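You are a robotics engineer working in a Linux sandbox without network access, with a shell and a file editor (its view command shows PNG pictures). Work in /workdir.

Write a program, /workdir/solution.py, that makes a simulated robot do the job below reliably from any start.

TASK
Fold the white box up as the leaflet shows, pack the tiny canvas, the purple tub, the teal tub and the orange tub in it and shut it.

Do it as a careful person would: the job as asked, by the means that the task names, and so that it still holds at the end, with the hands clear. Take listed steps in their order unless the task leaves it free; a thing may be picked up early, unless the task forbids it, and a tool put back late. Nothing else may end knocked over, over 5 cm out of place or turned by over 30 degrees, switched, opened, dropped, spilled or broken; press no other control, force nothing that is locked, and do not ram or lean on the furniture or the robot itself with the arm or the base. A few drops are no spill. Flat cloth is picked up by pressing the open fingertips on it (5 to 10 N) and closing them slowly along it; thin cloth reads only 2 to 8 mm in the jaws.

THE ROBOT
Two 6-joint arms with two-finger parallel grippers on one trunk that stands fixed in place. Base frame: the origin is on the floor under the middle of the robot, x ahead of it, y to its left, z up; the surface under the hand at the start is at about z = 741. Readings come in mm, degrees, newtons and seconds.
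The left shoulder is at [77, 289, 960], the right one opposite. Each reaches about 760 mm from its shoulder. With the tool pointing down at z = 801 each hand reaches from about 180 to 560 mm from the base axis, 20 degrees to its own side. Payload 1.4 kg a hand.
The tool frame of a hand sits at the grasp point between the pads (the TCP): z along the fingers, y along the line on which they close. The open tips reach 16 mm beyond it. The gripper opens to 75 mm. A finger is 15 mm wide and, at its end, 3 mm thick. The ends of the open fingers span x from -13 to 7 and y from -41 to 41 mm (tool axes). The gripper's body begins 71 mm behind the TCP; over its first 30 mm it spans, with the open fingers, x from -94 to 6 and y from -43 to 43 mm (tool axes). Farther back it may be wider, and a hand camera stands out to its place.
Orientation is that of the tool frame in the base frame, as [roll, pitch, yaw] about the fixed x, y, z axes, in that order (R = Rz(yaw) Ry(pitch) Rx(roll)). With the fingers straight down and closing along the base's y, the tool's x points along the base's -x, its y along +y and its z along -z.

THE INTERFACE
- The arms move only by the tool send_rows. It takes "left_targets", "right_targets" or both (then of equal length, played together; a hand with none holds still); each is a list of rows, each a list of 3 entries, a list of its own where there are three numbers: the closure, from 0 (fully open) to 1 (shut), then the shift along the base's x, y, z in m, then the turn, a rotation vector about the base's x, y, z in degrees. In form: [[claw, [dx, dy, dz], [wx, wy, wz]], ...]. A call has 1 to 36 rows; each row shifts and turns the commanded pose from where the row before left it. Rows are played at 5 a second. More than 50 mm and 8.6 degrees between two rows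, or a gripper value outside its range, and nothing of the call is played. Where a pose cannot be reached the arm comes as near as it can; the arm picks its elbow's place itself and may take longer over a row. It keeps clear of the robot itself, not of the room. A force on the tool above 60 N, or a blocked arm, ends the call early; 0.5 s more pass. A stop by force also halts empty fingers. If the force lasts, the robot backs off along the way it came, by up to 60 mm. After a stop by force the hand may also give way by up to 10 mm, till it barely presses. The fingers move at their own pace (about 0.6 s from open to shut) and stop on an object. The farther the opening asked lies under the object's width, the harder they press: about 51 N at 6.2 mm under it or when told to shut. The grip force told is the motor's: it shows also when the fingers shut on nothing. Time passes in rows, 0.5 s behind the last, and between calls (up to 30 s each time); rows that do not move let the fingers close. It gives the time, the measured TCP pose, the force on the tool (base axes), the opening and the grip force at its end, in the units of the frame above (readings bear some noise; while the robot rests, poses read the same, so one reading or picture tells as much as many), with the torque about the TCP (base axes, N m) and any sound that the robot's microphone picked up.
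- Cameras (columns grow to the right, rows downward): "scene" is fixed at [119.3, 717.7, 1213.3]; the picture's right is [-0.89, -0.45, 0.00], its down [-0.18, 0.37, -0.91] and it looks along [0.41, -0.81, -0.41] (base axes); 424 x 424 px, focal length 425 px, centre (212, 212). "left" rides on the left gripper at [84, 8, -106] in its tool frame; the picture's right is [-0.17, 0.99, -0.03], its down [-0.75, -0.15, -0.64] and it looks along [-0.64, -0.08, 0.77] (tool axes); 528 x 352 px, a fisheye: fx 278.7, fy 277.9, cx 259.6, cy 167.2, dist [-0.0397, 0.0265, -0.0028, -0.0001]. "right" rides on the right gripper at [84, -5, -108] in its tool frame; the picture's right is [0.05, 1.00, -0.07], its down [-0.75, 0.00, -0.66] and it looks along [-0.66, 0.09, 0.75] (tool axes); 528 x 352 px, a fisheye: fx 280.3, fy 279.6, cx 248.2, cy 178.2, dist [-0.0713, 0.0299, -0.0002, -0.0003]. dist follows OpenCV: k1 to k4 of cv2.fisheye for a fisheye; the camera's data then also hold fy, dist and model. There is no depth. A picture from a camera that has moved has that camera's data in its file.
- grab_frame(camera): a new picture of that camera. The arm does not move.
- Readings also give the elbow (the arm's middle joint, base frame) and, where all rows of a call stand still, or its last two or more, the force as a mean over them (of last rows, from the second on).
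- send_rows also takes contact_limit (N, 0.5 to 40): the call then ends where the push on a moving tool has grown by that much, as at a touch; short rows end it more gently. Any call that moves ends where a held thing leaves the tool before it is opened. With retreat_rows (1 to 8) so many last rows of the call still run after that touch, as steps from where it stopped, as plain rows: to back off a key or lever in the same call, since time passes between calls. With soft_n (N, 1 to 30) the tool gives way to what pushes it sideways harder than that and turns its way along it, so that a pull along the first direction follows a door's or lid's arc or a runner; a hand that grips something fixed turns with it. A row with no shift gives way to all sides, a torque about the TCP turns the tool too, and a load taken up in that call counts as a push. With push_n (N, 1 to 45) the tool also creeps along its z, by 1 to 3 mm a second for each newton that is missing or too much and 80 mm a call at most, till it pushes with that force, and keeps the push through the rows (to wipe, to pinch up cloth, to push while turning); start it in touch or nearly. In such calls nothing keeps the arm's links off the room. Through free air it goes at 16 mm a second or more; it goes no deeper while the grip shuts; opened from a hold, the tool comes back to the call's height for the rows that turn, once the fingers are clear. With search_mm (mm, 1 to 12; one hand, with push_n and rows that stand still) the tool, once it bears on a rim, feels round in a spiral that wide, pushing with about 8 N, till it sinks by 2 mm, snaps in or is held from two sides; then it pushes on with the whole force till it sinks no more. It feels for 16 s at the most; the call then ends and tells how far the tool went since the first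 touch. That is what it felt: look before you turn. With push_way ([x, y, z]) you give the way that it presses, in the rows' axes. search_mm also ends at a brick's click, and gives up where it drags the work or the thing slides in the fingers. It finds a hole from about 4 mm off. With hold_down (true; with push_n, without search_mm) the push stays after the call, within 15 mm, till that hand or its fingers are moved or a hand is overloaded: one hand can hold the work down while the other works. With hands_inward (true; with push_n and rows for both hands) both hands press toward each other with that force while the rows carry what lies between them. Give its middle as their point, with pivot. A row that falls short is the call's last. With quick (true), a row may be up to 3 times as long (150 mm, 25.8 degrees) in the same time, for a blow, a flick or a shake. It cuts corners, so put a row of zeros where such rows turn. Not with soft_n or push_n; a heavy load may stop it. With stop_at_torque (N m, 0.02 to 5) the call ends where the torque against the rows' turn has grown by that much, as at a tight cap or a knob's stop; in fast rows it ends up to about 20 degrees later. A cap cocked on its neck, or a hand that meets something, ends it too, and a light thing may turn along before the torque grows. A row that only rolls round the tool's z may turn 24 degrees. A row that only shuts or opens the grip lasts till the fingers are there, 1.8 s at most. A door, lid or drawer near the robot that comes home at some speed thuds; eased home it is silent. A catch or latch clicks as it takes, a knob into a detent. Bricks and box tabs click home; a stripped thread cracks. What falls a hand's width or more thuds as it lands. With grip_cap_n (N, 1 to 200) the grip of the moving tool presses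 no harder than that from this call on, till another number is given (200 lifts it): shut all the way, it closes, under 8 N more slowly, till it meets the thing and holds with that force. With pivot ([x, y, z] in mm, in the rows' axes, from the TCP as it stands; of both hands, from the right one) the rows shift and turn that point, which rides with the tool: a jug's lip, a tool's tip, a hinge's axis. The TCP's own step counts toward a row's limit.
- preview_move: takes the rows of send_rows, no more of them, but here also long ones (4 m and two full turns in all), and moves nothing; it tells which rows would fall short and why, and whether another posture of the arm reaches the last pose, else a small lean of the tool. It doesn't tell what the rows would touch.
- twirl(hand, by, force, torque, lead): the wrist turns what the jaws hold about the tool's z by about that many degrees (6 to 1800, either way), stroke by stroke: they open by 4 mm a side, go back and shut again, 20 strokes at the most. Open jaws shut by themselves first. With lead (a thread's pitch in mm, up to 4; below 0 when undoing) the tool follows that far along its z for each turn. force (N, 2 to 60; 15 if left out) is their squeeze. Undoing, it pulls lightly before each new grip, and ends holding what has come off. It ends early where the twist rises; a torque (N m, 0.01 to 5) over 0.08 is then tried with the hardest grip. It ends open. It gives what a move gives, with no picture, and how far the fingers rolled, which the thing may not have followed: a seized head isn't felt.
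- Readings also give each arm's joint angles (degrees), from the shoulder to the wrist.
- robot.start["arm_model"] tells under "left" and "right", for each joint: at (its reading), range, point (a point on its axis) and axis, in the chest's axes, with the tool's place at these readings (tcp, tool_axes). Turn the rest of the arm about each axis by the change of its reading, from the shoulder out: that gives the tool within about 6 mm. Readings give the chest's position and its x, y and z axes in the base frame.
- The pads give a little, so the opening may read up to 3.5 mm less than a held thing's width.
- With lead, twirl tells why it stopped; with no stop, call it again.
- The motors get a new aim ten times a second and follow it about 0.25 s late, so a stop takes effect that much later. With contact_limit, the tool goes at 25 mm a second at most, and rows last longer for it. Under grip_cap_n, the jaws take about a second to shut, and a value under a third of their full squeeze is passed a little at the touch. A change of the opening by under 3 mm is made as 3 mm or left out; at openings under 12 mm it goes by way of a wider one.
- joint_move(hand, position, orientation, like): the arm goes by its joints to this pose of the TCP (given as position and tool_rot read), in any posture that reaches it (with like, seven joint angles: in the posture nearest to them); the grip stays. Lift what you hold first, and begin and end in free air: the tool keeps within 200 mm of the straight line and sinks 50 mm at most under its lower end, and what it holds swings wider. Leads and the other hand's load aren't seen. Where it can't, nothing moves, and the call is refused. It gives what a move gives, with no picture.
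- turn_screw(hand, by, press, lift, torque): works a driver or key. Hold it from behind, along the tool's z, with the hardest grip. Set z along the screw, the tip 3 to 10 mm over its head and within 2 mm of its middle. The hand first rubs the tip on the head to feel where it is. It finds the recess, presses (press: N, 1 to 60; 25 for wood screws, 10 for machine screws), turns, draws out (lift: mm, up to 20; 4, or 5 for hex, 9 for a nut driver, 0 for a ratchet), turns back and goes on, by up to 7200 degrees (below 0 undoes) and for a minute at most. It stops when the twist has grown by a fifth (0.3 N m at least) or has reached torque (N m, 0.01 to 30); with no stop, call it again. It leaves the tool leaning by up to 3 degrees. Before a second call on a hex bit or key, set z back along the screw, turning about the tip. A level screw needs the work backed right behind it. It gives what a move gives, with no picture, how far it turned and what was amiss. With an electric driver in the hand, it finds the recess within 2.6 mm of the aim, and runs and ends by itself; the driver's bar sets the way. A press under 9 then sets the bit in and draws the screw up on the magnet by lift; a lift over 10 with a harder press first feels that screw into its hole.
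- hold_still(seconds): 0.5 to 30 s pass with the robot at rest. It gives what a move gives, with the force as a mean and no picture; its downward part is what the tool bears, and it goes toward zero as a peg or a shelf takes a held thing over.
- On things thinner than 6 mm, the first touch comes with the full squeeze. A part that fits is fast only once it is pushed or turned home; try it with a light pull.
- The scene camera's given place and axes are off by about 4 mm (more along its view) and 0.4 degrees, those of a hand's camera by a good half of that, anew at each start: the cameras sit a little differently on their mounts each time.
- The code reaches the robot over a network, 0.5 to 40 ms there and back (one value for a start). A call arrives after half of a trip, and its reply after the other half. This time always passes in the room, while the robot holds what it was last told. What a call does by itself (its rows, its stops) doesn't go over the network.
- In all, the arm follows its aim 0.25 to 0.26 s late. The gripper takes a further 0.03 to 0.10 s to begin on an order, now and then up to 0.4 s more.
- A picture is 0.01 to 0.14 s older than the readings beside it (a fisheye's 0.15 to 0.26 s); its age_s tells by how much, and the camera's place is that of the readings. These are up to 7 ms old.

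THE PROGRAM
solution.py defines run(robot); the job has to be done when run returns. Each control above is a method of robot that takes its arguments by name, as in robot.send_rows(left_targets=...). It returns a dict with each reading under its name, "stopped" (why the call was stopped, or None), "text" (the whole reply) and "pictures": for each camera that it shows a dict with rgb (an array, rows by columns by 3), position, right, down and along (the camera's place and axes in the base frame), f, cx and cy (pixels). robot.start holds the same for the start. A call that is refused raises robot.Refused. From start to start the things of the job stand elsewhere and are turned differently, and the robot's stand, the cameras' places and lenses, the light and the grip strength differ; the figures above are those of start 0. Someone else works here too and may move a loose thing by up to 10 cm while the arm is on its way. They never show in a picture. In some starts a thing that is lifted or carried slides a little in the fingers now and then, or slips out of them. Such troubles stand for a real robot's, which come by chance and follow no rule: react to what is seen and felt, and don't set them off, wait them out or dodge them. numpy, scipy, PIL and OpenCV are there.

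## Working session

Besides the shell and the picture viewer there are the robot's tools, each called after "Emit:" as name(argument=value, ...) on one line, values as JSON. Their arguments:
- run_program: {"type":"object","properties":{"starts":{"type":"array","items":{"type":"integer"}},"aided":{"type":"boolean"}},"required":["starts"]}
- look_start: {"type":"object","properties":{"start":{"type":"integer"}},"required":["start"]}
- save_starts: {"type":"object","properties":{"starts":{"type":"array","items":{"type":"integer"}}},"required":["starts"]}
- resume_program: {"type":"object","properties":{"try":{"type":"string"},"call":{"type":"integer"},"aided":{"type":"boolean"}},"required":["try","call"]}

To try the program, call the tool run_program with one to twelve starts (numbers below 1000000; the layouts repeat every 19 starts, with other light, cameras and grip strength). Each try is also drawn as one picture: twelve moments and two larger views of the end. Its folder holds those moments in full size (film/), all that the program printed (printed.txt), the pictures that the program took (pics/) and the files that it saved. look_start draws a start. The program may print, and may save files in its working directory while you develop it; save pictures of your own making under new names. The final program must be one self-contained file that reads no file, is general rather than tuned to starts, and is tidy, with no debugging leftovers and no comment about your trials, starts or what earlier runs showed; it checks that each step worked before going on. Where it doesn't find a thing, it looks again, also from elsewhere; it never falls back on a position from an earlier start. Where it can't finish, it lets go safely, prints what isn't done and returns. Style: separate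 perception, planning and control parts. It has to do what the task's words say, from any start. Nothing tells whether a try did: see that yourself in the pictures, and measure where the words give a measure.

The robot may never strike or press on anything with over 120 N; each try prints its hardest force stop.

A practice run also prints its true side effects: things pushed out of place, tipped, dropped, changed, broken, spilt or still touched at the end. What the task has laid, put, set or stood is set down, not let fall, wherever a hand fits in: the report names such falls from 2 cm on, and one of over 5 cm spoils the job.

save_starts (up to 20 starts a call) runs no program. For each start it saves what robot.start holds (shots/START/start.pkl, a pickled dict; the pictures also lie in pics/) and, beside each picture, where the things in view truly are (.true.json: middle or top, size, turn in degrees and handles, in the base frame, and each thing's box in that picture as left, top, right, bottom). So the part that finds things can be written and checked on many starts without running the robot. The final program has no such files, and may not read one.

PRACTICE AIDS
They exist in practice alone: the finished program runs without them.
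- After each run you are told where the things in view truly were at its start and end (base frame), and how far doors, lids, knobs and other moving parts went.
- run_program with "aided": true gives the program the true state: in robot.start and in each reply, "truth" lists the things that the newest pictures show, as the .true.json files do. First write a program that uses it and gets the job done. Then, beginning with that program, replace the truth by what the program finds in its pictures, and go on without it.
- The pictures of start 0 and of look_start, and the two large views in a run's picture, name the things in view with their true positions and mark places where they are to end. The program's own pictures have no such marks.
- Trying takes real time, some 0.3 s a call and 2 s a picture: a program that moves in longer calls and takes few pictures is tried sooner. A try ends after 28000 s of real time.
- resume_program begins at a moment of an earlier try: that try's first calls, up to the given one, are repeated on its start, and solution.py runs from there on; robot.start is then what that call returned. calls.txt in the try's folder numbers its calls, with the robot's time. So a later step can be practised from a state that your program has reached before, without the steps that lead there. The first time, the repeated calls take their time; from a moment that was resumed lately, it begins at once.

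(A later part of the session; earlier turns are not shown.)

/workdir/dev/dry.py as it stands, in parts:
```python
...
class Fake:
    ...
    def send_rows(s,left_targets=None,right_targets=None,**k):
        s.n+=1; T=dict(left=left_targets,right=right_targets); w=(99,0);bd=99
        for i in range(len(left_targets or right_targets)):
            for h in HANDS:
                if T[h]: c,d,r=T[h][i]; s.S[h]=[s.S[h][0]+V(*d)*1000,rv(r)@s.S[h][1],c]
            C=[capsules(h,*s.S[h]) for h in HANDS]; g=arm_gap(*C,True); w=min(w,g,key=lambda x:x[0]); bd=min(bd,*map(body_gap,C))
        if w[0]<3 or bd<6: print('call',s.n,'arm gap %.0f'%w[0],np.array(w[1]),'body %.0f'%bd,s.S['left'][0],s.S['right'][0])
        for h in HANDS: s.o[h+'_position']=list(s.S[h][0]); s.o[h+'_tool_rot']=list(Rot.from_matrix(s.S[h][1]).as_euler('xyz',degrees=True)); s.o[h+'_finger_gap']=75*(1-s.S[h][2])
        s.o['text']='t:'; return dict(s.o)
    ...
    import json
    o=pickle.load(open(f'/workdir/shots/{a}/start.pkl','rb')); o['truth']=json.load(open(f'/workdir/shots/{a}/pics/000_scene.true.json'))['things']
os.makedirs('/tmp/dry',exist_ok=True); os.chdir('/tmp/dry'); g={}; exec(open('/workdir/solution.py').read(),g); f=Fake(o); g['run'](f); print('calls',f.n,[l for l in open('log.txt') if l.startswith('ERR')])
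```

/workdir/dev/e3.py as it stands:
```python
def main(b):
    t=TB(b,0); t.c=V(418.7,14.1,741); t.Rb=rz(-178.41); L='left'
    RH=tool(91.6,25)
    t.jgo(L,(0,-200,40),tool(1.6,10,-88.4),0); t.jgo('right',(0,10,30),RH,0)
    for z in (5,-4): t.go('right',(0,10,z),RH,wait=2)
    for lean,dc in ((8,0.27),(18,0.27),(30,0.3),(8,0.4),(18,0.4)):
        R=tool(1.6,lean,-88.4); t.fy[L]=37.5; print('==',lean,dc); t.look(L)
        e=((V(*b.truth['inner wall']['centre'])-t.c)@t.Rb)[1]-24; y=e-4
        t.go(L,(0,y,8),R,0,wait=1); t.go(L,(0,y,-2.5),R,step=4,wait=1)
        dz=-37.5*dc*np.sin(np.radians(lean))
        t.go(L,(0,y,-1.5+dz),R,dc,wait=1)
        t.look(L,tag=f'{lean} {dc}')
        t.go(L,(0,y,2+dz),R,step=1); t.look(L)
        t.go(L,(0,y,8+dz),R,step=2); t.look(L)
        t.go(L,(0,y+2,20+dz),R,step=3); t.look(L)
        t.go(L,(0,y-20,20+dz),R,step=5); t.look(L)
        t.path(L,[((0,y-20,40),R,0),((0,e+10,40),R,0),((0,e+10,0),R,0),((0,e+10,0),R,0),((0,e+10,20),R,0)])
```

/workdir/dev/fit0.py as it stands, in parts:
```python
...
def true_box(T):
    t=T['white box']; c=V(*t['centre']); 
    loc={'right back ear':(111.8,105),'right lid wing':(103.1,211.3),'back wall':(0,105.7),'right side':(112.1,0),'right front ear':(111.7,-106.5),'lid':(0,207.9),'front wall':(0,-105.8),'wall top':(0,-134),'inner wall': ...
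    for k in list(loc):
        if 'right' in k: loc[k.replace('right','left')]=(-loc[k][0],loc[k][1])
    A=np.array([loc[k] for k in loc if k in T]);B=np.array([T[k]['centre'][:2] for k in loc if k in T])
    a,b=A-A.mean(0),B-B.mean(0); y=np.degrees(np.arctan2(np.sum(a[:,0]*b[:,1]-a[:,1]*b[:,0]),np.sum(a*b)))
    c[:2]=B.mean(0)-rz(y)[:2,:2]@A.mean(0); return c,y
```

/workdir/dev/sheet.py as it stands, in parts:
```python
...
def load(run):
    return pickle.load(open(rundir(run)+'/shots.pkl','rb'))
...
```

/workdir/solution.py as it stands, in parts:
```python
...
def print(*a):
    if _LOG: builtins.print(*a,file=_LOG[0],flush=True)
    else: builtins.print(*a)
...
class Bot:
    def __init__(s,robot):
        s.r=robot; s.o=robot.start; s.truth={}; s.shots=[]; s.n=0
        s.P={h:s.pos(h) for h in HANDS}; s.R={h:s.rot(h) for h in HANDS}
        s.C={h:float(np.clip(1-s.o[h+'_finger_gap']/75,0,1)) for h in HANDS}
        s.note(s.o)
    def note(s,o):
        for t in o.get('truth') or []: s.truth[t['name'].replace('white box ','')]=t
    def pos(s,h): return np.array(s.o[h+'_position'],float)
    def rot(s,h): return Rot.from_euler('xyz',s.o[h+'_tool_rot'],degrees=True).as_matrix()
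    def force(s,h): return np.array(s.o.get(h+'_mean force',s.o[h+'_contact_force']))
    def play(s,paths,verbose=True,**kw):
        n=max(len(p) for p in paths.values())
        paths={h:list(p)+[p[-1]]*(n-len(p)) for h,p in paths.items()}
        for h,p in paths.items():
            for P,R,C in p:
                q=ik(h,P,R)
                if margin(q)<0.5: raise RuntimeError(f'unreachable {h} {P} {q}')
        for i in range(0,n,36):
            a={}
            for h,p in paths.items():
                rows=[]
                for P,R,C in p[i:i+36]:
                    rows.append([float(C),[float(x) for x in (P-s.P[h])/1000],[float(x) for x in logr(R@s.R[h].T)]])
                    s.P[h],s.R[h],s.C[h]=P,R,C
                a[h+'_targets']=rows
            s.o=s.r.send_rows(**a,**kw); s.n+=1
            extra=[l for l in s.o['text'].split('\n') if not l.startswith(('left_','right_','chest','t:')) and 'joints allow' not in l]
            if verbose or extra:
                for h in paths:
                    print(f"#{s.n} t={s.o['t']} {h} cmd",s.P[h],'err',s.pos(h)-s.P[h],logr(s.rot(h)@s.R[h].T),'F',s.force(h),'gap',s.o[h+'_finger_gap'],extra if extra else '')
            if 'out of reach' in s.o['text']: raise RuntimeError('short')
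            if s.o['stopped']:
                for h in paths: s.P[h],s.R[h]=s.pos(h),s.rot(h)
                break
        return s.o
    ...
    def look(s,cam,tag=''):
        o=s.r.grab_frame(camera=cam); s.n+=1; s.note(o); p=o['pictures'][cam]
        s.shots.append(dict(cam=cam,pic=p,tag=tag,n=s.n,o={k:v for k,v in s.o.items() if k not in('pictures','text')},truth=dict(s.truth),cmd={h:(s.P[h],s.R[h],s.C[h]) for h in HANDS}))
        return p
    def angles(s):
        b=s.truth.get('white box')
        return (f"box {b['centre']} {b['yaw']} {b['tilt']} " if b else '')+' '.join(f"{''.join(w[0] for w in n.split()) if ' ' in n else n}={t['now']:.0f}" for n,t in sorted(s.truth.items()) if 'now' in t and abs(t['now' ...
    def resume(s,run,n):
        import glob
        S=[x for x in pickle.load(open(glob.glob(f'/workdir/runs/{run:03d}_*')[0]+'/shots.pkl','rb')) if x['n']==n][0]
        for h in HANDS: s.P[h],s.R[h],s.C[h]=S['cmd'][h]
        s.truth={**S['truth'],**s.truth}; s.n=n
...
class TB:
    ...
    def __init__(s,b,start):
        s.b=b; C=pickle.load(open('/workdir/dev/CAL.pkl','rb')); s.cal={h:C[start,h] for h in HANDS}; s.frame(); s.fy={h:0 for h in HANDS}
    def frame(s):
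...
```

View /workdir/v/top.png

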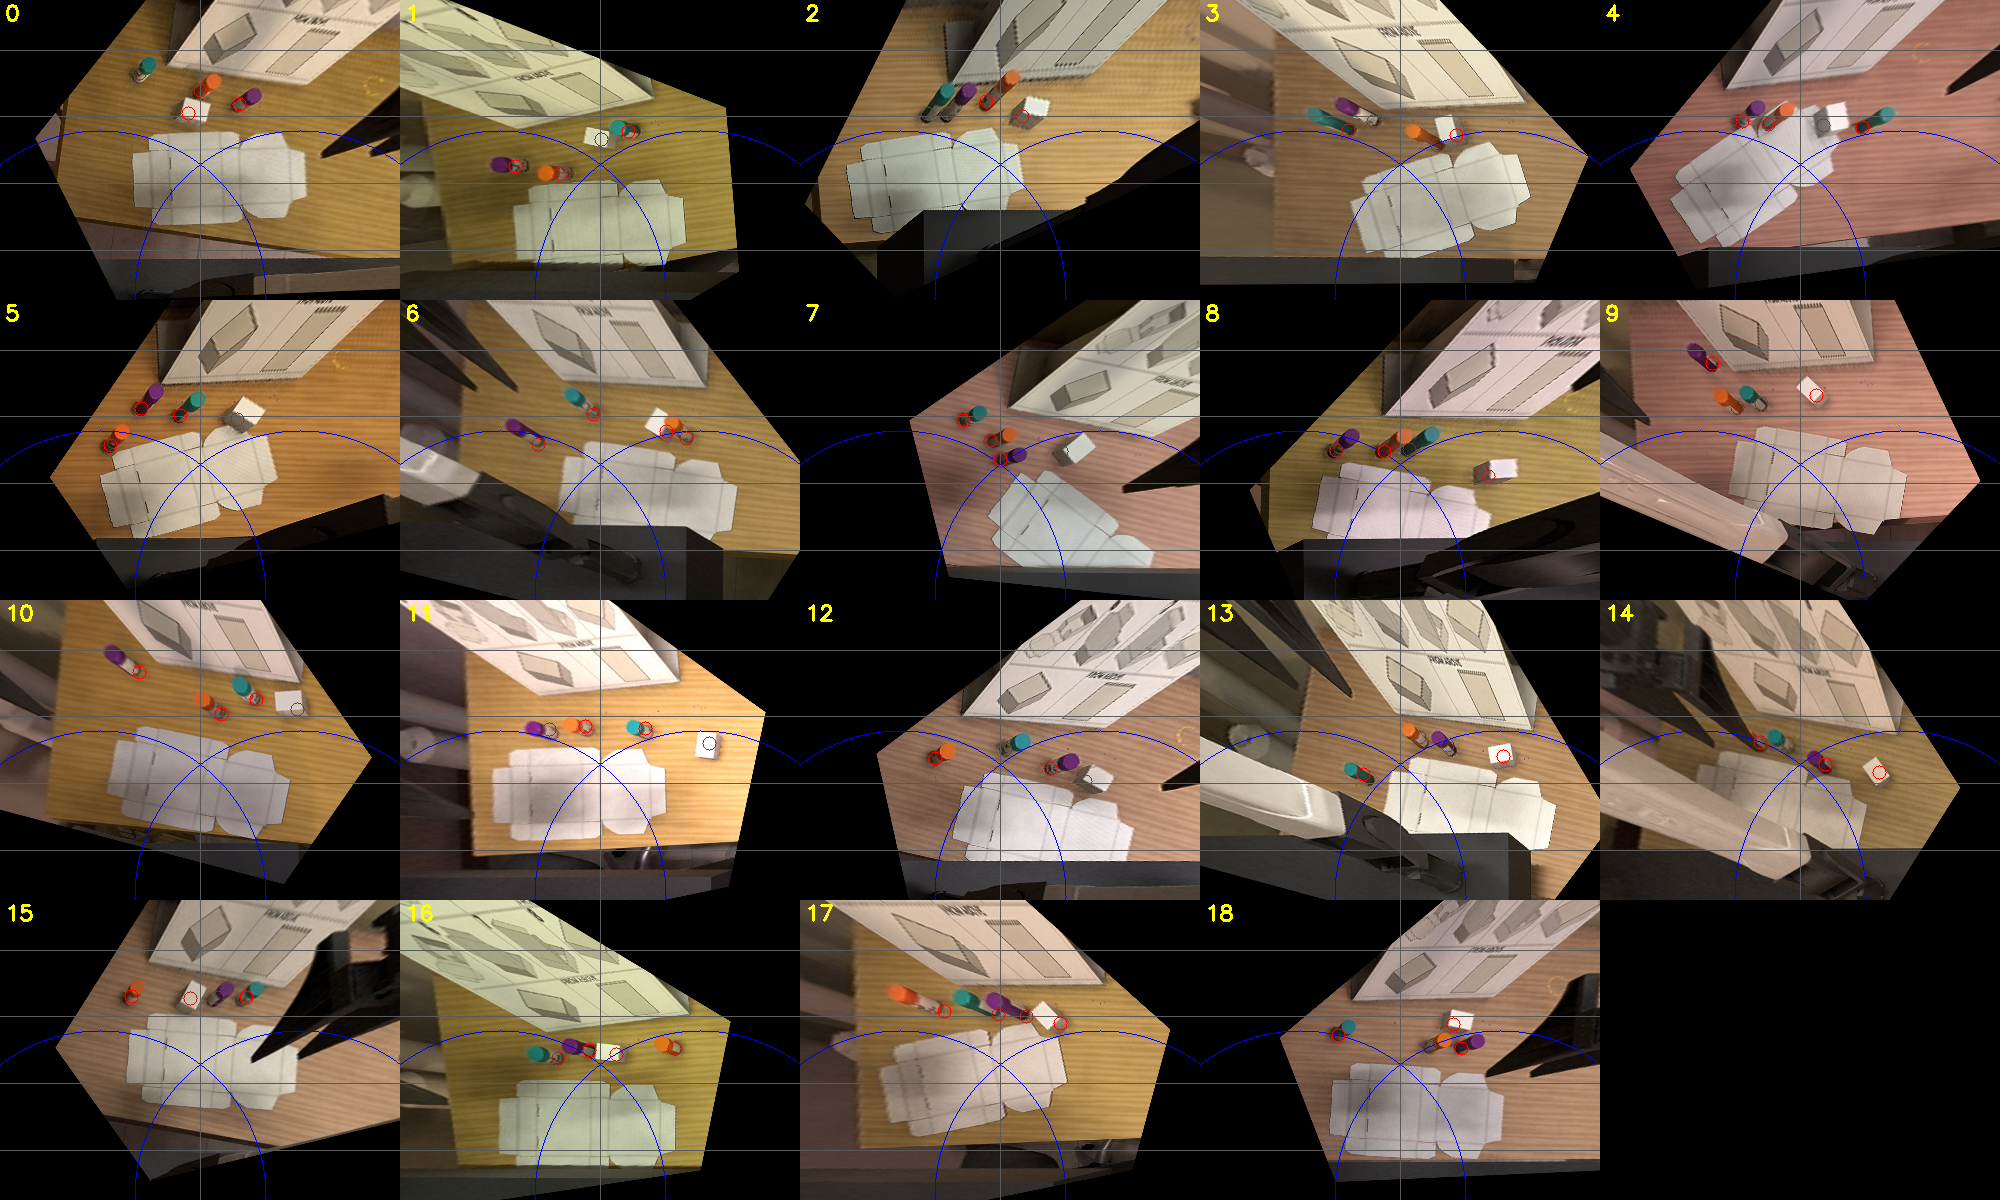

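```bash
mkdir -p /workdir/src; cd /workdir/src; cat > a_geom.py <<'EOF'
"""Folds the white mailer box as its leaflet shows, packs three tubs and a canvas into it and shuts it.

The parts, in order: models (arm, box), control, perception, planning, the job's steps.
Lengths are in mm, angles in degrees, forces in N.
"""
from collections import namedtuple
from itertools import product

import cv2
import numpy as np
from scipy import ndimage
from scipy.optimize import least_squares
from scipy.spatial.transform import Rotation

HANDS = ('left', 'right')
OTHER = {'left': 'right', 'right': 'left'}
Pose = namedtuple('Pose', 'p R gap')


class Trouble(Exception):
    """A step could not be done."""


# ======================================================================================== geometry

def vec(*values):
    return np.array(values, float)


X, Y, Z = np.eye(3)
DOWN = np.diag([-1.0, 1.0, -1.0])


def sin(angle):
    return np.sin(np.radians(angle))


def cos(angle):
    return np.cos(np.radians(angle))


def atan2(y, x):
    return np.degrees(np.arctan2(y, x))


def wrap(angle, period=360.0):
    return (angle + period / 2) % period - period / 2


def norm(v):
    return np.linalg.norm(v, axis=-1)


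def unit(v):
    return v / np.maximum(norm(v), 1e-9)[..., None]


def rot_x(angle):
    c, s = cos(angle), sin(angle)
    return np.array([[1, 0, 0], [0, c, -s], [0, s, c]])


def rot_y(angle):
    c, s = cos(angle), sin(angle)
    return np.array([[c, 0, s], [0, 1, 0], [-s, 0, c]])


def rot_z(angle):
    c, s = cos(angle), sin(angle)
    return np.array([[c, -s, 0], [s, c, 0], [0, 0, 1]])


def rot(turn):
    return cv2.Rodrigues(np.radians(np.asarray(turn, float)))[0]


def turn_of(R):
    return Rotation.from_matrix(R).as_rotvec(degrees=True)


def tool(heading, lean=0.0, toward=None):
    """A downward tool whose fingers' slanted backs face `heading` and whose tips lean `toward` an azimuth."""
    toward = heading if toward is None else toward
    return rot_z(toward) @ rot_y(-lean) @ rot_z(heading - toward) @ DOWN


def segment_distance(a0, a1, b0, b1):
    u, v, w = a1 - a0, b1 - b0, a0 - b0
    uu, vv, uv = (u * u).sum(-1) + 1e-9, (v * v).sum(-1) + 1e-9, (u * v).sum(-1)
    uw, vw = (u * w).sum(-1), (v * w).sum(-1)
    s = np.clip((uv * vw - uw * vv) / (uu * vv - uv * uv + 1e-9), 0, 1)
    t = np.clip((uv * s + vw) / vv, 0, 1)
    s = np.clip((uv * t - uw) / uu, 0, 1)
    return norm(w + u * s[..., None] - v * t[..., None])


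EOF
cat > b_arm.py <<'EOF'
# ======================================================================================= arm model

OPEN = 75.0
TIP_REACH = 16.0
FINGER_END = 3.0


class Arm:
    """Kinematics of one arm, with the errors that lie between its motors' readings and its true pose."""

    UPPER, FORE, DROP = 264.0, vec(245, 0, 60), 74.0
    WRIST_TO_TCP = vec(44, 0, 166.3)
    LIMITS = np.array([[-148, 173], [-88, 118], [22, 175], [-88, 88], [2, 178], [-118, 118]], float)
    # Errors: six joint offsets, shift and tilt of the base, sag of two wrist joints (degrees per N m),
    # three link lengths, shift and turn of the camera on its bracket.
    ERROR_MEAN = np.r_[0, 0.8, np.zeros(8), -0.9, 0.65, 0.85, np.zeros(9)]
    ERROR_SPREAD = np.r_[.7, 1, 1, 1.5, 1.5, 1.5, 6, 3, 4, .4, .4, .2, .3, 1.5, 1.5, 1.5, 2.5, 2.5, 2.5, .4, .4, .4]
    # Capsules (two ends and a radius) in the frames of the fingers, the tool and the links behind it.
    FINGER = [(0, 1.5, 13, 0, 12, -62, 7), (-12, 3, 0, -45, 12, -45, 7), (0, 20, -68, -90, 20, -68, 12)]
    LINKS = [[(-20, 22, -88, -70, 22, -88, 24), (-20, -22, -88, -70, -22, -88, 24),
              (-44, 0, -100, -44, 0, -170, 36), (-10, 0, -132, 88, 0, -113, 13)],
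             [(24, 0, -6, 0, 0, -6, 28)],
             [(72, 0, -6, 71, 0, 26, 30), (50, 0, 40, 0, 0, 74, 36)],
             [(5, 0, 0, -200, 0, 50, 44), (-252, -15, 0, -252, 15, 0, 42)]]

    def __init__(self, hand, chest):
        self.side = 1.0 if hand == 'left' else -1.0
        self.base = vec(*chest) + vec(60, 300 * self.side, 0)
        self.errors = self.ERROR_MEAN.copy()

    def chain(self, q):
        """The TCP, the tool's axes, and each joint's place and axis."""
        R = rot_z(-self.side * q[0])
        shoulder, pitch_axis = self.base + R[:, 0] * 20, R[:, 1]
        R = R @ rot_y(q[1])
        elbow = shoulder + R[:, 2] * self.UPPER
        R = R @ rot_y(q[2] - 90)
        knuckle = elbow + R @ self.FORE
        R = R @ rot_y(q[3] - 90)
        wrist, tilt_axis = knuckle - R[:, 2] * self.DROP, self.side * R[:, 0]
        R = R @ rot_x(self.side * (q[4] - 90))
        roll_axis = self.side * R[:, 2]
        R = R @ rot_z(self.side * q[5]) @ DOWN
        return (wrist + R @ self.WRIST_TO_TCP, R, np.array([self.base, shoulder, elbow, knuckle, wrist, wrist]),
                np.array([-self.side * Z, pitch_axis, pitch_axis, pitch_axis, tilt_axis, roll_axis]))

    def joints(self, p, R):
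        """The joint angles for a pose; beyond the arm's length the elbow comes out past its limit."""
        wrist = p - R @ self.WRIST_TO_TCP - self.base
        azimuth = atan2(wrist[1], wrist[0])
        M = rot_z(-azimuth) @ R @ DOWN
        tilt, pitch, roll = np.degrees(np.arcsin(np.clip(-M[1, 2], -1, 1))), atan2(M[0, 2], M[2, 2]), atan2(M[1, 0], M[1, 1])
        out, up = np.hypot(*wrist[:2]) - 20 + self.DROP * sin(pitch), wrist[2] + self.DROP * cos(pitch)
        fore = norm(self.FORE)
        bend = np.degrees(np.arccos(np.clip((out ** 2 + up ** 2 - self.UPPER ** 2 - fore ** 2) / (2 * self.UPPER * fore), -1, 1)))
        shoulder = atan2(out, up) - atan2(fore * sin(bend), self.UPPER + fore * cos(bend))
        elbow = bend + atan2(self.FORE[2], self.FORE[0])
        return vec(-self.side * azimuth, shoulder, elbow, pitch - shoulder - elbow + 180, 90 + self.side * tilt, self.side * roll)

    def margin(self, p, R):
        """How many degrees the tightest joint has left at a pose."""
        q = self.joints(p, R)
        return float(np.minimum(q - self.LIMITS[:, 0], self.LIMITS[:, 1] - q).min())

    def azimuth(self, p):
        return atan2(p[1] - self.base[1], p[0] - self.base[0])

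    def loaded_joints(self, p, R):
        """The joint angles for a pose, and the torques (N m) that the hand's weight puts on the wrist joints."""
        q = self.joints(p, R)
        _, _, at, axes = self.chain(q)
        masses = [(0.45, (at[3] + at[4]) / 2), (0.4, at[4] + R[:, 2] * 10), (0.7, at[4] + R[:, 2] * 80)]
        levers = [sum(kg * (middle - at[j]) for kg, middle in masses[j - 3:]) for j in (3, 4)]
        return q, 9.81e-3 * vec(*(lever[0] * axis[1] - lever[1] * axis[0] for lever, axis in zip(levers, axes[3:5])))

    def bent(self, q, torques, errors):
        """Where the tool truly is at these joint readings, for a set of errors."""
        q = q + errors[:6]
        q[3:5] += errors[11:13] * torques
        p, R, at, _ = self.chain(q)
        p = p + errors[13:16] @ unit(np.diff(at[1:5], axis=0))
        tilt = rot_x(errors[9]) @ rot_y(errors[10])
        return self.base + errors[6:9] + tilt @ (p - self.base), tilt @ R

    def actual(self, p, R):
        """The true pose for a pose that the motors read."""
        return self.bent(*self.loaded_joints(p, R), self.errors)

    def nominal(self, p, R):
        """The pose to ask of the motors for a true pose."""
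        asked_p, asked_R = p, R
        for _ in range(3):
            if self.margin(asked_p, asked_R) < -6:
                break
            true_p, true_R = self.actual(asked_p, asked_R)
            asked_p, asked_R = asked_p + p - true_p, R @ true_R.T @ asked_R
        return asked_p, asked_R

    def capsules(self, pose):
        """The arm's bulk at a pose: first both fingers (six capsules), then the gripper and the links."""
        p, R, gap = pose
        _, _, at, axes = self.chain(self.joints(p, R))
        ahead, fore = self.side * axes[4], unit(at[3] - at[2])
        frames = [(R, p + R[:, 1] * gap / 2), (R * [1, -1, 1], p - R[:, 1] * gap / 2), (R, p),
                  (np.c_[ahead, np.cross(ahead, R[:, 2]), -R[:, 2]], at[4]),
                  (np.c_[ahead, axes[3], unit(at[3] - at[4])], at[4]),
                  (np.c_[fore, axes[3], np.cross(fore, axes[3])], at[3])]
        parts = [np.array(part, float) for part in [self.FINGER, self.FINGER] + self.LINKS]
        return np.vstack([np.c_[c[:, :3] @ M.T + o, c[:, 3:6] @ M.T + o, c[:, 6]] for c, (M, o) in zip(parts, frames)])


def tips_at(point, R, gap):
    """The pose that puts the middle between the fingertips over a point, their lowest corner at its height."""
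    corners = np.array([(x, y * (gap / 2 + FINGER_END), TIP_REACH) for x in (-6, 6.5) for y in (-1, 1)]) @ R.T
    return Pose(point - vec(*(R[:2, 2] * TIP_REACH), corners[:, 2].min()), R, gap)


def pad_at(point, R, gap, side):
    """The pose that puts the end of one pad at a point: the pad that lies toward `side` from the other."""
    return Pose(point - R @ vec(0, np.sign(R[:, 1] @ side) * gap / 2, TIP_REACH), R, gap)


def shifted(pose, shift):
    return pose._replace(p=pose.p + shift)


def turned(pose, pivot, turn):
    M = rot(turn)
    return Pose(pivot + M @ (pose.p - pivot), M @ pose.R, pose.gap)


EOF
cat > c_box.py <<'EOF'
# ======================================================================================= box model

CARD = 1.6
Panel = namedtuple('Panel', 'parent pivot outward outline')


def cut_blank():
    """The panels of the flat blank. Origin: the floor's middle; +y: toward the front wall; +x: the far side."""
    def across(*half):
        return list(half) + [(-x, y) for x, y in reversed(half)]

    table = {
        'floor': (None, (0, 0), (0, 1), across((86, -79.7), (86, 79.7))),
        'front': ('floor', (0, 79.7), (0, 1), across((86, 79.7), (86, 131.7))),
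        'top': ('front', (0, 131.7), (0, 1), across((83.4, 131.7), (83.4, 136.3))),
        'inner': ('top', (0, 136.3), (0, 1), across((83.4, 136.3), (81, 186), (66, 186), (64, 188), (31, 188), (29, 186))),
        'back': ('floor', (0, -79.7), (0, -1), across((86, -131.7), (86, -79.7))),
        'lid': ('back', (0, -131.7), (0, -1), across((82.7, -283.8), (82.7, -131.7))),
        'flap': ('lid', (0, -283.8), (0, -1), across((67.2, -329), (78.8, -283.8))),
    }
    for name, s in (('far', 1), ('near', -1)):
        for part, parent, pivot, outward, outline in (
                ('side', 'floor', (86, 0), (1, 0), [(86, -77), (138, -77), (138, 77), (86, 77)]),
                ('front ear', name + ' side', (112, 77), (0, 1),
                 [(88.3, 77), (136.8, 77), (136.8, 117), (126.3, 136.2), (88.3, 136.2)]),
                ('back ear', name + ' side', (112, -77), (0, -1),
                 [(88.3, -132.6), (127, -132.6), (136.8, -114.3), (136.8, -77), (88.3, -77)]),
                ('wing', 'lid', (82.7, -208), (1, 0),
                 [(82.7, -279.8), (128, -262.3), (128, -185.5), (120, -168.5), (110, -152.7), (95, -139.2), (82.7, -135)])):
            table[f'{name} {part}'] = (parent, (s * pivot[0], pivot[1]), (s * outward[0], outward[1]),
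                                       [(s * x, y) for x, y in outline[::s]])
    return {name: Panel(parent, vec(*pivot, CARD / 2), vec(*outward, 0), np.array([(x, y, CARD / 2) for x, y in outline]))
            for name, (parent, pivot, outward, outline) in table.items()}


PANELS = cut_blank()


def sprinkle(outline, spacing=10.0):
    """Points on and inside a panel's outline."""
    rim = [a + (b - a) * t for a, b in zip(outline, np.roll(outline, -1, 0))
           for t in np.linspace(0, 1, int(norm(b - a) / spacing * 2) + 1, endpoint=False)]
    (x0, y0, z), (x1, y1, _) = outline.min(0), outline.max(0)
    contour = outline[:, :2].astype(np.float32)
    inside = [(x, y, z) for x in np.arange(x0, x1, spacing) for y in np.arange(y0, y1, spacing)
              if cv2.pointPolygonTest(contour, (float(x), float(y)), False) > 0]
    return np.array(rim + inside)


PANEL_POINTS = {name: sprinkle(panel.outline) for name, panel in PANELS.items()}


class Box:
    """Where the box lies and how far each of its creases is folded (0 flat, 90 as in the shut box)."""

    def __init__(self, origin, yaw, angles=None):
        self.origin, self.yaw = vec(*origin), float(yaw)
        self.angles = {**dict.fromkeys(PANELS, 0.0), **(angles or {})}
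        self.R = rot_z(self.yaw)

    def folded(self, angles):
        return Box(self.origin, self.yaw, {**self.angles, **angles})

    def moved(self, origin, yaw):
        return Box(origin, yaw, self.angles)

    def at(self, x, y, z):
        return self.origin + self.R @ vec(x, y, z)

    def local(self, p):
        return (p - self.origin) @ self.R

    def tool(self, heading, lean=0.0, toward=None):
        return self.R @ tool(heading, lean, toward)

    def frame(self, name):
        """The rotation and shift that carry a panel from the flat blank's coordinates to where it is."""
        panel = PANELS[name]
        if panel.parent is None:
            return self.R, self.origin
        R, t = self.frame(panel.parent)
        M = rot(vec(panel.outward[1], -panel.outward[0], 0) * self.angles[name])
        return R @ M, t + R @ (panel.pivot - M @ panel.pivot)

    def on(self, name, flat):
        R, t = self.frame(name)
        return np.asarray(flat, float) @ R.T + t

    def hinge(self, name):
        """A point on a panel's crease, and the axis about which it folds."""
        panel = PANELS[name]
        R, t = self.frame(panel.parent)
        return R @ panel.pivot + t, R @ np.cross(panel.outward, Z)

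    def points(self, names=PANELS):
        return np.vstack([self.on(name, PANEL_POINTS[name]) for name in names])


EOF
cat > d_control.py <<'EOF'
# ========================================================================================= control

def between(start, goal, step, turn=8.0):
    """Poses on the straight way from one pose to another, the first left out."""
    w = turn_of(goal.R @ start.R.T)
    count = int(max(norm(goal.p - start.p) / step, norm(w) / turn)) + 1
    return [Pose(start.p + (goal.p - start.p) * k / count, rot(w * k / count) @ start.R, goal.gap) for k in range(1, count + 1)]


class Hands:
    """Moves the two hands through true poses and keeps the newest readings."""

    def __init__(self, robot):
        self.robot, self.reading = robot, robot.start
        self.arms = {hand: Arm(hand, robot.start['chest position']) for hand in HANDS}
        self.sent = {hand: self.read(hand) for hand in HANDS}

    def read(self, hand):
        """The pose as the motors tell it."""
        R = Rotation.from_euler('xyz', self.reading[hand + '_tool_rot'], degrees=True).as_matrix()
        return Pose(vec(*self.reading[hand + '_position']), R, self.reading[hand + '_finger_gap'])

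    def pose(self, hand):
        p, R, gap = self.read(hand)
        return Pose(*self.arms[hand].actual(p, R), gap)

    def aim(self, hand):
        p, R, gap = self.sent[hand]
        return Pose(*self.arms[hand].actual(p, R), gap)

    def force(self, hand):
        return vec(*self.reading.get(hand + '_mean force', self.reading[hand + '_contact_force']))

    def move(self, hand, *poses, step=30.0, rest=0, **options):
        """Goes straight from pose to pose, `step` mm a row at most, and then stands for `rest` rows."""
        self.move_both({hand: poses}, step, rest, **options)

    def move_both(self, ways, step=30.0, rest=0, **options):
        rows = {hand: self.motor_poses(hand, poses, step) for hand, poses in ways.items()}
        count = max(len(poses) for poses in rows.values()) + rest
        rows = {hand: poses + poses[-1:] * (count - len(poses)) for hand, poses in rows.items()}
        for first in range(0, count, 36):
            self.send({hand: poses[first:first + 36] for hand, poses in rows.items()}, options)

    def grip(self, hand, gap, rest=1, **options):
        self.send({hand: [self.sent[hand]._replace(gap=gap)] * (1 + rest)}, options)

    def settle(self, hand, goal, within=0.8, most=12.0, axes=(1, 1, 1), tries=3):
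        """Asks for more than the goal, by `most` mm at the most, till the soft arm has got there."""
        for _ in range(tries):
            miss = (goal.p - self.pose(hand).p) * axes
            if norm(miss) < within:
                break
            aim = self.aim(hand)
            extra = (aim.p + miss - goal.p) * axes
            self.move(hand, shifted(aim, miss - extra * max(0.0, 1 - most / max(norm(extra), 1e-6))), rest=1)

    def motor_poses(self, hand, poses, step):
        arm, last, asked = self.arms[hand], self.aim(hand), [self.sent[hand]]
        for goal in poses:
            for pose in between(last, goal, step):
                p, R = arm.nominal(pose.p, pose.R)
                if arm.margin(p, R) < 0.3:
                    raise Trouble(f'the {hand} hand cannot reach {np.round(pose.p)}')
                asked += between(asked[-1], Pose(p, R, pose.gap), 49.0, 8.5)
            last = goal
        return asked[1:]

    def send(self, poses, options):
        targets = {}
        for hand, way in poses.items():
            targets[hand + '_targets'] = [
                [float(np.clip(1 - b.gap / OPEN, 0, 1)), ((b.p - a.p) / 1000).tolist(), turn_of(b.R @ a.R.T).tolist()]
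                for a, b in zip([self.sent[hand]] + way, way)]
        try:
            self.reading = self.robot.send_rows(**targets, **options)
        except self.robot.Refused as refusal:
            raise Trouble(f'a move was refused: {refusal}')
        short = self.reading['stopped'] or ('out of reach' in self.reading['text'] and 'out of reach')
        for hand, way in poses.items():
            self.sent[hand] = self.read(hand)._replace(gap=way[-1].gap) if short else way[-1]
        if short:
            raise Trouble(f'a move ended early: {short}')


EOF
cat > ../dev/h.py <<'EOF'

# ---- dev harness
import pickle, builtins, glob, traceback, time
np.set_printoptions(precision=1,suppress=True,linewidth=220)
_LOG=[]
def log(*a):
    if _LOG: builtins.print(*a,file=_LOG[0],flush=True)
    else: builtins.print(*a)
TRUE={'far side':'left side','near side':'right side','far front ear':'left front ear','near front ear':'right front ear','far back ear':'left back ear','near back ear':'right back ear','front':'front wall','top':'wall top','inner':'inner wall','back':'back wall','lid':'lid','flap':'lid flap','far wing':'left lid wing','near wing':'right lid wing'}
def short(n): return ''.join(w[0] for w in n.split()) if ' ' in n else n
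def show(b,names=None): return f"{b.origin} {b.yaw:.1f} "+' '.join(f"{short(n)}={a:.0f}" for n,a in b.angles.items() if abs(a)>0.7 and (names is None or n in names))
class Spy:
    """wraps the robot: counts calls, stores pictures and truth"""
    def __init__(s,r):
        s.r=r; s.start=r.start; s.Refused=r.Refused; s.n=0; s.shots=[]; s.angles={}; s.box=None; s.items={}; s.o=r.start; s.fresh=set(); s.tilt=0; s.tag=''; s.z=None; s.extra=lambda:None; s.note(r.start)
    def note(s,o):
        T={t['name'].replace('white box ',''):t for t in o.get('truth') or []}
        for k,v in TRUE.items():
            if v in T: s.angles[k]=T[v]['now']; s.fresh.add(k)
        for k,t in T.items():
            if 'tub' in k or 'canvas' in k: s.items[k]=t
        if 'white box' in T:
            t=T['white box']; s.tilt=t['tilt']
            if s.z is None or t['foot_top_z'][0]<s.z: s.z=t['foot_top_z'][0]
            b=Box((0,0,0),0,s.angles); A=[vec(0,0,0)];B=[t['centre']]
            for k,v in TRUE.items():
                if v in T and 'wing' not in k and 'ear' not in k: A.append(b.hinge(k)[0]);B.append(T[v]['pivot'])
            A,B=np.array(A)[:,:2],np.array(B)[:,:2]; a,c=A-A.mean(0),B-B.mean(0); y0=wrap(t['yaw']+180)
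            y=atan2(np.sum(a[:,0]*c[:,1]-a[:,1]*c[:,0]),np.sum(a*c)) if len(A)>2 else y0; y=np.clip(y,y0-.5,y0+.5)
            c=np.clip(B.mean(0)-rot_z(y)[:2,:2]@A.mean(0),B[0]-.5,B[0]+.5); s.box=Box((*c,s.z),y,s.angles)
        elif s.box: s.box=s.box.folded(s.angles)
        s.T=T
    def send_rows(s,**k):
        s.n+=1; s.o=o=s.r.send_rows(**k)
        extra=[l for l in o['text'].split('\n') if not l.startswith(('left_','right_','chest','t:')) and 'joints allow' not in l]
        if extra: log(f'#{s.n}',extra)
        return o
    def hold_still(s,**k): s.n+=1; s.o=s.r.hold_still(**k); return s.o
    def preview_move(s,**k): s.n+=1; return s.r.preview_move(**k)
    def grab_frame(s,camera):
        s.n+=1; o=s.r.grab_frame(camera=camera); s.note(o); p=o['pictures'][camera]
        if p: s.shots.append(dict(cam=camera,pic=p,tag=s.tag,n=s.n,o={k:v for k,v in s.o.items() if k not in('pictures','text','truth')},T=s.T,box=s.box and (s.box.origin,s.box.yaw,dict(s.angles)),items=dict(s.items),extra=s.extra()))
        return o
class Dev:
    def __init__(s,robot,start=None,resume=None):
        s.r=Spy(robot); s.H=Hands(s.r); s.marks={}; s.r.extra=lambda:{h:s.H.arms[h].errors.copy() for h in HANDS}
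        if start is not None:
            C=pickle.load(open('/workdir/dev/CAL.pkl','rb'))
            for h in HANDS: s.H.arms[h].errors=C[start,h]['x']
        if resume:
            m=pickle.load(open(glob.glob(f'/workdir/runs/{resume[0]:03d}_start{start}')[0]+'/marks.pkl','rb'))[resume[1]]
            s.H.sent={h:Pose(*m['sent'][h]) for h in HANDS}; s.r.n=resume[1]; s.r.angles=dict(m['box'][2]); s.r.box=Box(*m['box']); s.r.z=m['box'][0][2]
    def look(s,*cams,tag=''):
        s.r.fresh=set(); s.r.tag=tag
        for c in cams or ('scene',): s.r.grab_frame(camera=c)
        b=s.r.box; log(f"   [{len(s.r.shots)-1} #{s.r.n}] {tag}",show(b,s.r.fresh),f'TILT {s.r.tilt}' if s.r.tilt else '')
        s.marks[s.r.n]=dict(sent={h:tuple(s.H.sent[h]) for h in HANDS},box=(b.origin,b.yaw,dict(b.angles)),o={k:v for k,v in s.r.o.items() if k not in('pictures','text','truth')}); return b
    def say(s,h,tag='',side=None):
        b=s.r.box; f=lambda p:b.local(p.p+p.R@vec(0,0 if side is None else np.sign(p.R[:,1]@side)*p.gap/2,16))
        log(f"#{s.r.n} t={s.H.reading['t']:.0f} {tag} {h[0]} aim",f(s.H.aim(h)),'at',f(s.H.pose(h)),'F',s.H.force(h)@b.R,'gap',s.H.read(h).gap)
    def save(s): pickle.dump(s.r.shots,open('shots.pkl','wb')); pickle.dump(s.marks,open('marks.pkl','wb'))
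def arm_gap(a,b): return (segment_distance(a[:,None,:3],a[:,None,3:6],b[None,:,:3],b[None,:,3:6])-a[:,None,6]-b[None,:,6]).min()
def body_gap(a,B=(160,785,860)):
    P=a[:,None,:3]+(a[:,None,3:6]-a[:,None,:3])*np.linspace(0,1,5)[:,None]
    return (np.hypot(np.maximum(P[...,0]-B[0],0),np.maximum(np.maximum(B[1]-P[...,2],P[...,2]-B[2]),0))-a[:,None,6]).min()
def point_gap(a,P):
    if not len(P): return 99
    u=a[:,3:6]-a[:,:3]; w=P[:,None]-a[:,:3]; t=np.clip((w*u).sum(-1)/(u*u).sum(-1),0,1); return (norm(w-t[...,None]*u)-a[:,6]).min()
def jway(H,h,goal,start=None):
    arm=H.arms[h]; a=start or H.aim(h); q0,q1=arm.joints(a.p,a.R),arm.joints(goal.p,goal.R); n=int(max(norm(goal.p-a.p)/35,abs(q1-q0).max()/7,norm(turn_of(goal.R@a.R.T))/7))+1
    return [Pose(*arm.chain(q0+(q1-q0)*k/n)[:2],goal.gap) for k in range(1,n+1)]
def hop(H,h,goal,z,rest=1):
    a=H.aim(h); up=shifted(a,Z*max(0,z-a.p[2])); ov=shifted(goal,Z*max(0,z-goal.p[2]))
    H.move(h,up,*jway(H,h,ov,up),goal,step=45,rest=rest)
def run(robot):
    _LOG.append(open('log.txt','w'))
    st=START if START is not None else {313:0}.get(int(robot.start['left_position'][0]))
    d=Dev(robot,st,RESUME)
    try: main(d,d.H)
    except Exception as e: log('ERR',traceback.format_exc()[-600:] if not isinstance(e,Trouble) else (e,[f.lineno for f in traceback.extract_tb(e.__traceback__)]))
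    finally: d.save()
EOF
cd ../dev; cat > dry2.py <<'EOF'
import sys,os,pickle,json,glob,numpy as np
g={}; exec(compile(open('/workdir/solution.py').read(),'/workdir/solution.py','exec'),g); globals().update({k:v for k,v in g.items() if not k.startswith('__')})
class Fake:
    class Refused(Exception): pass
    def __init__(s,o,sent=None):
        s.start=o; s.o=dict(o); s.n=0; s.H=Hands(s); s.S={h:Pose(*(sent or s.H.sent)[h]) for h in HANDS}
    def send_rows(s,left_targets=None,right_targets=None,**k):
        s.n+=1; T=dict(left=left_targets,right=right_targets); w=bd=99
        for i in range(len(left_targets or right_targets)):
            for h in HANDS:
                if T[h]: c,d,r=T[h][i]; s.S[h]=Pose(s.S[h].p+vec(*d)*1000,rot(r)@s.S[h].R,75*(1-c))
            C=[s.H.arms[h].capsules(s.S[h]) for h in HANDS]; w=min(w,arm_gap(*C)); bd=min(bd,*map(body_gap,C))
        if w<3 or bd<6: print('call',s.n,'arm gap %.0f'%w,'body %.0f'%bd,s.S['left'].p,s.S['right'].p)
        for h in HANDS: s.o[h+'_position']=list(s.S[h].p); s.o[h+'_tool_rot']=list(Rotation.from_matrix(s.S[h].R).as_euler('xyz',degrees=True)); s.o[h+'_finger_gap']=s.S[h].gap
        s.o['text']='t:'; s.o['stopped']=None; return dict(s.o)
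    def grab_frame(s,camera): s.n+=1; return dict(pictures={camera:None})
    def hold_still(s,seconds): s.n+=1; return dict(s.o)
sent=None; a=START or 0
if RESUME:
    m=pickle.load(open(glob.glob(f'/workdir/runs/{RESUME[0]:03d}_start{a}')[0]+'/marks.pkl','rb'))[RESUME[1]]; o=m['o']; sent=m['sent']
else:
    o=pickle.load(open(f'/workdir/shots/{a}/start.pkl','rb')); o['truth']=json.load(open(f'/workdir/shots/{a}/pics/000_scene.true.json'))['things']
os.makedirs('/tmp/dry',exist_ok=True); os.chdir('/tmp/dry'); g['DRY']=True; f=Fake(o,sent); f.n=RESUME[1] if RESUME else 0; run(f); t=open('log.txt').read(); print('calls',f.n,t[t.find('ERR'):] if 'ERR' in t else '',*[l for l in t.split('\n') if l.startswith('plan')],sep='\n')
EOF
cat > mx <<'EOF'
#!/bin/bash
cd /workdir/dev; cat ../src/[a-d]_*.py h.py "$@" > ../solution.py; python3 dry2.py
EOF
chmod +x mx
cat > f.py <<'EOF'
DRY=False
L,Rr='left','right'
WORK=(378,60)
def best_hold(H,h,box,way,pts,gaps=(75,),ob=None):
    arm=H.arms[h]; O=np.vstack([H.arms[OTHER[h]].capsules(p) for p in way[::max(1,len(way)//8)]+way[-1:]]); best=None
    P=box.points() if ob is None else ob; P=P[P[:,2]>box.origin[2]+8]
    for (x,y,cost),hd,ln,gap in product(pts,range(-180,180,15),(-30,-15,0,15,30,40),gaps):
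        po=tips_at(box.at(x,y,CARD),box.tool(hd,ln),gap)
        if min(arm.margin(po.p,po.R),arm.margin(po.p+Z*70,po.R))<5: continue
        C=arm.capsules(po); low=(np.minimum(C[6:,2],C[6:,5])-C[6:,6]).min()-box.origin[2]
        sc=min(arm_gap(C,O)-5,body_gap(C),low,point_gap(C,P)+8,15)-0.08*abs(ln)-cost
        if best is None or sc>best[0]: best=(sc,po,x,y,hd,ln,gap)
    log('plan hold',h,round(best[0]),best[2:]); return best[1]
def press(d,H,h,po,depth=8):
    hop(H,h,shifted(po,Z*6),po.p[2]+75); H.settle(h,shifted(po,Z*6),within=1.5); H.move(h,shifted(H.aim(h),-Z*(6+depth)),step=6,rest=2); d.say(h,'press')
def unpress(H,h,z=75):
    p=H.pose(h)._replace(gap=H.aim(h).gap); H.move(h,shifted(p,Z*2),shifted(p,Z*z))
def park(H,h,z=870):
    s=H.arms[h].side; hop(H,h,Pose(vec(360,s*330+30,z),tool(0,10),H.aim(h).gap),z-30,rest=0)
def drag(d,H,h=L):
    for k in range(3):
        b=d.look(tag='drag'); goal=b.moved((*WORK,b.origin[2]),0)
        if norm(goal.origin-b.origin)<5 and abs(b.yaw)<1.5: break
        if k==0: press(d,H,h,tips_at(b.at(0,0,CARD),b.tool(H.arms[h].azimuth(b.origin),10),75),4)
        a=H.aim(h); H.move(h,shifted(turned(a,b.origin,-Z*b.yaw),goal.origin-b.origin),step=10,rest=2); d.say(h,'dragged')
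        if DRY: d.r.box=goal
    unpress(H,h)
def side(d,H,s,h,hd,y,lean=4,pre=11,top=120):
    b=d.look(tag='side'); name=('far' if s>0 else 'near')+' side'; R=b.tool(hd,lean,180 if s>0 else 0); out=b.R@X*s
    P=lambda r,a,g:pad_at(b.at(s*(86+r*cos(a)),y,r*sin(a)),R,g,out)
    g0=20+2*(pre+4); r=52-pre
    way=[P(56,0,g0)]+[P(r,a,20) for a in range(0,131,15)]
    ob=np.vstack([b.folded({name:a}).points() for a in (90,125)])
    hold=best_hold(H,OTHER[h],b,way,[(s*x,yy,max(0,-x)*.15+abs(yy-y)*.05) for x in (-40,-20,0,20) for yy in (-35,-15,0,15,35)],ob=ob)
    hov=shifted(P(56,0,g0),Z*7); hop(H,h,hov,hov.p[2]+(50 if s>0 else 70)); press(d,H,OTHER[h],hold,9)
    b=d.look(h,tag='hover'); hov=shifted(P(56,0,g0),Z*7); H.settle(h,hov)
    H.move(h,shifted(H.aim(h),-Z*9.5),step=5,rest=1); d.say(h,'down',out)
    H.grip(h,20); d.say(h,'pushed',out)
    H.move(h,*[P(r+a/20,a,20) for a in (8,20,35,50,62,72)],rest=0); d.say(h,'lifted',out); d.look(h,tag='lifted')
    H.move(h,P(56,50,20),P(62,25,50)); b=d.look(h,tag='free')
    a0=b.angles[name] if not DRY else 30
    if a0<5: return
    R=b.tool(hd,8,180 if s>0 else 0)
    Q=lambda x,z,g:pad_at(b.at(s*(86+x),y,z),R,g,out)
    dep=min(14,52*sin(a0)-2.5)
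    H.move(h,Q(52*cos(a0)+6,52*sin(a0)-dep,50),*[Q(52*cos(a)-6,52*sin(a)-dep,50 if a<60 else 30) for a in np.arange(a0,90,10)],step=10); d.say(h,'85',out); d.look(h,tag='85')
    H.move(h,*[P(36,a,30) for a in np.arange(100,top+1,10)],rest=1); H.settle(h,P(36,top,30)); d.say(h,'top',out); d.look(h,tag='top')
    H.move(h,Q(0,38,30),Q(25,40,50),rest=1); d.look(h,tag='rest')
    H.move(h,Q(25,70,50)); unpress(H,OTHER[h])
EOF
cat > x1.py <<'EOF'
START=11; RESUME=None
def main(d,H):
    park(H,Rr,900); drag(d,H)
    side(d,H,1,L,-90,30)
    park(H,L)
    side(d,H,-1,Rr,90,-30)
    d.look('scene',L,Rr)
EOF
./mx f.py x1.py
```

```text
call 10 arm gap -47 body 30 [495.8  84.2 769.9] [330.7 102.6 776.8]
call 26 arm gap -4 body 23 [466.   84.8 834.8] [331.4 101.2 836.6]
call 27 arm gap -4 body 37 [362.  362.4 870.1] [331.4 101.2 836.6]
calls
49

plan hold right 6 (-40, 35, 165, -30, 75)
plan hold left 8 (20, 0, 60, -30, 75)
```

```bash
cd /workdir/dev; python3 - <<'EOF'
s=open('h.py').read()
a=s.index("def hop("); b=s.index("def run(")
s=s[:a]+'''def hop(H,h,goal,z,rest=1,P=None):
    a=H.aim(h); arm=H.arms[h]; O=H.arms[OTHER[h]].capsules(H.aim(OTHER[h])); rng=np.random.default_rng(0); box=H.robot.box
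    P=box.points(); P=P[P[:,2]>box.origin[2]+8][::2]
    def clear(p,full=True):
        C=arm.capsules(p); c=min(arm_gap(C,O)-3,body_gap(C)-3,(arm.margin(*arm.nominal(p.p,p.R))-1)*10)
        return min(c,point_gap(C,P)-5,(np.minimum(C[:,2],C[:,5])-C[:,6]).min()-box.origin[2]-35) if full else c
    best=None
    for k in range(80):
        z0,z1=(z,z) if k==0 else z+rng.uniform(-15,30+2*k,2)
        up=shifted(a,Z*max(0,z0-a.p[2])); ov=shifted(goal,Z*max(0,z1-goal.p[2])); via=[]
        if k>3:
            q=(arm.joints(up.p,up.R)+arm.joints(ov.p,ov.R))/2+rng.normal(size=6)*vec(15,12,12,15,15,30)+vec(-15,-10,0,0,0,0); q=np.clip(q,arm.LIMITS[:,0]+6,arm.LIMITS[:,1]-6); via=[Pose(*arm.chain(q)[:2],goal.gap)]
        way=[up]
        for v in via+[ov]: way+=jway(H,h,v,way[-1])
        c=min(clear(p,False) for p in between(a,up,25)+between(goal,ov,25))
        for p in way:
            if best and c<best[0]: break
            c=min(c,clear(p))
        if best is None or c>best[0]: best=(c,way)
        if c>0: break
    if best[0]<0: log('plan hop',h,'clearance',round(best[0]))
    H.move(h,*best[1],goal,step=45,rest=rest)
'''+s[b:]
open('h.py','w').write(s)
EOF
./mx f.py x1.py
```

```text
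call 10 arm gap -32 body 30 [495.8  84.2 769.9] [330.7 102.6 776.8]
call 27 arm gap -4 body 23 [466.   84.8 834.8] [331.4 101.2 836.6]
call 28 arm gap -4 body 37 [362.  362.4 870.1] [331.4 101.2 836.6]
calls
50

plan hold right 6 (-40, 35, 165, -30, 75)
plan hop right clearance -31
plan hop left clearance -5
plan hold left 8 (20, 0, 60, -30, 75)
```

```bash
cd /workdir/dev; cat > o.py <<'EOF'
import glob
for _f in sorted(glob.glob('/workdir/src/[a-d]_*.py'))+['/workdir/dev/h.py','/workdir/dev/f.py']: exec(compile(open(_f).read(),_f,'exec'))
class _R: start=pickle.load(open('/workdir/shots/11/start.pkl','rb'))
H=Hands(_R)
EOF
cat > /tmp/a.py <<'EOF'
exec(open('/workdir/dev/o.py').read())
b=Box((378,60,741),0)
for s in (1,-1):
  for h in HANDS:
    for hd in (90,-90):
      for y in (-50,0,50):
        name=('far' if s>0 else 'near')+' side'; R=b.tool(hd,4,180 if s>0 else 0); out=b.R@X*s
        P=lambda r,a,g:pad_at(b.at(s*(86+r*cos(a)),y,r*sin(a)),R,g,out)
        way=[P(56,0,50),shifted(P(56,0,50),Z*50)]+[P(41,a,20) for a in range(0,131,25)]
        arm=H.arms[h]; m=min(arm.margin(*arm.nominal(p.p,p.R)) for p in way)
        if m<1: continue
        print(s,h,hd,y,'margin',round(m),'body',round(min(body_gap(arm.capsules(p)) for p in way)),end=' ')
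        ob=np.vstack([b.folded({name:a}).points() for a in (90,125)])
        best_hold(H,OTHER[h],b,way,[(s*x,yy,max(0,-x)*.15+abs(yy-y)*.05) for x in (-40,-20,0,20) for yy in (-35,0,35)],ob=ob)
EOF
python3 /tmp/a.py
```

```text
1 left 90 50 margin 7 body 229 plan hold right 10 (0, 0, 165, -30, 75)
1 left -90 50 margin 14 body 194 plan hold right 6 (-40, 35, 150, -30, 75)
-1 left -90 -50 margin 44 body 38 plan hold right -8 (40, -35, -60, -30, 75)
-1 left -90 0 margin 50 body 38 plan hold right 7 (20, -35, -60, -30, 75)
-1 left -90 50 margin 47 body 38 plan hold right 7 (20, 0, -75, -30, 75)
-1 right 90 -50 margin 41 body 38 plan hold left 7 (20, 0, 75, -30, 75)
-1 right 90 0 margin 33 body 38 plan hold left 7 (20, 35, 60, -30, 75)
-1 right 90 50 margin 19 body 38 plan hold left 1 (40, 35, 60, -30, 75)
```

```bash
cd /workdir/dev; python3 - <<'EOF'
s=open('f.py').read()
s=s.replace("WORK=(378,60)","WORK=(370,65)")
s=s.replace("way=[P(56,0,g0)]+","way=[P(56,0,g0),shifted(P(56,0,g0),Z*50)]+")
s=s.replace("hop(H,h,hov,hov.p[2]+(50 if s>0 else 70)); press(d,H,OTHER[h],hold,9)","park(H,h); press(d,H,OTHER[h],hold,9); hop(H,h,hov,hov.p[2]+50)")
s=s.replace("H.move(h,Q(25,70,50)); unpress(H,OTHER[h])","H.move(h,Q(25,70,50)); park(H,h); unpress(H,OTHER[h])")
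open('f.py','w').write(s)
EOF
cat > x1.py <<'EOF'
START=11; RESUME=None
def main(d,H):
    park(H,Rr,900); drag(d,H)
    side(d,H,1,L,90,45)
    side(d,H,-1,Rr,90,-20)
    d.look('scene',L,Rr)
EOF
./mx f.py x1.py
```

```text
calls
52

plan hold right 11 (0, 15, 150, -30, 75)
plan hold left 9 (20, 0, 60, -30, 75)
```

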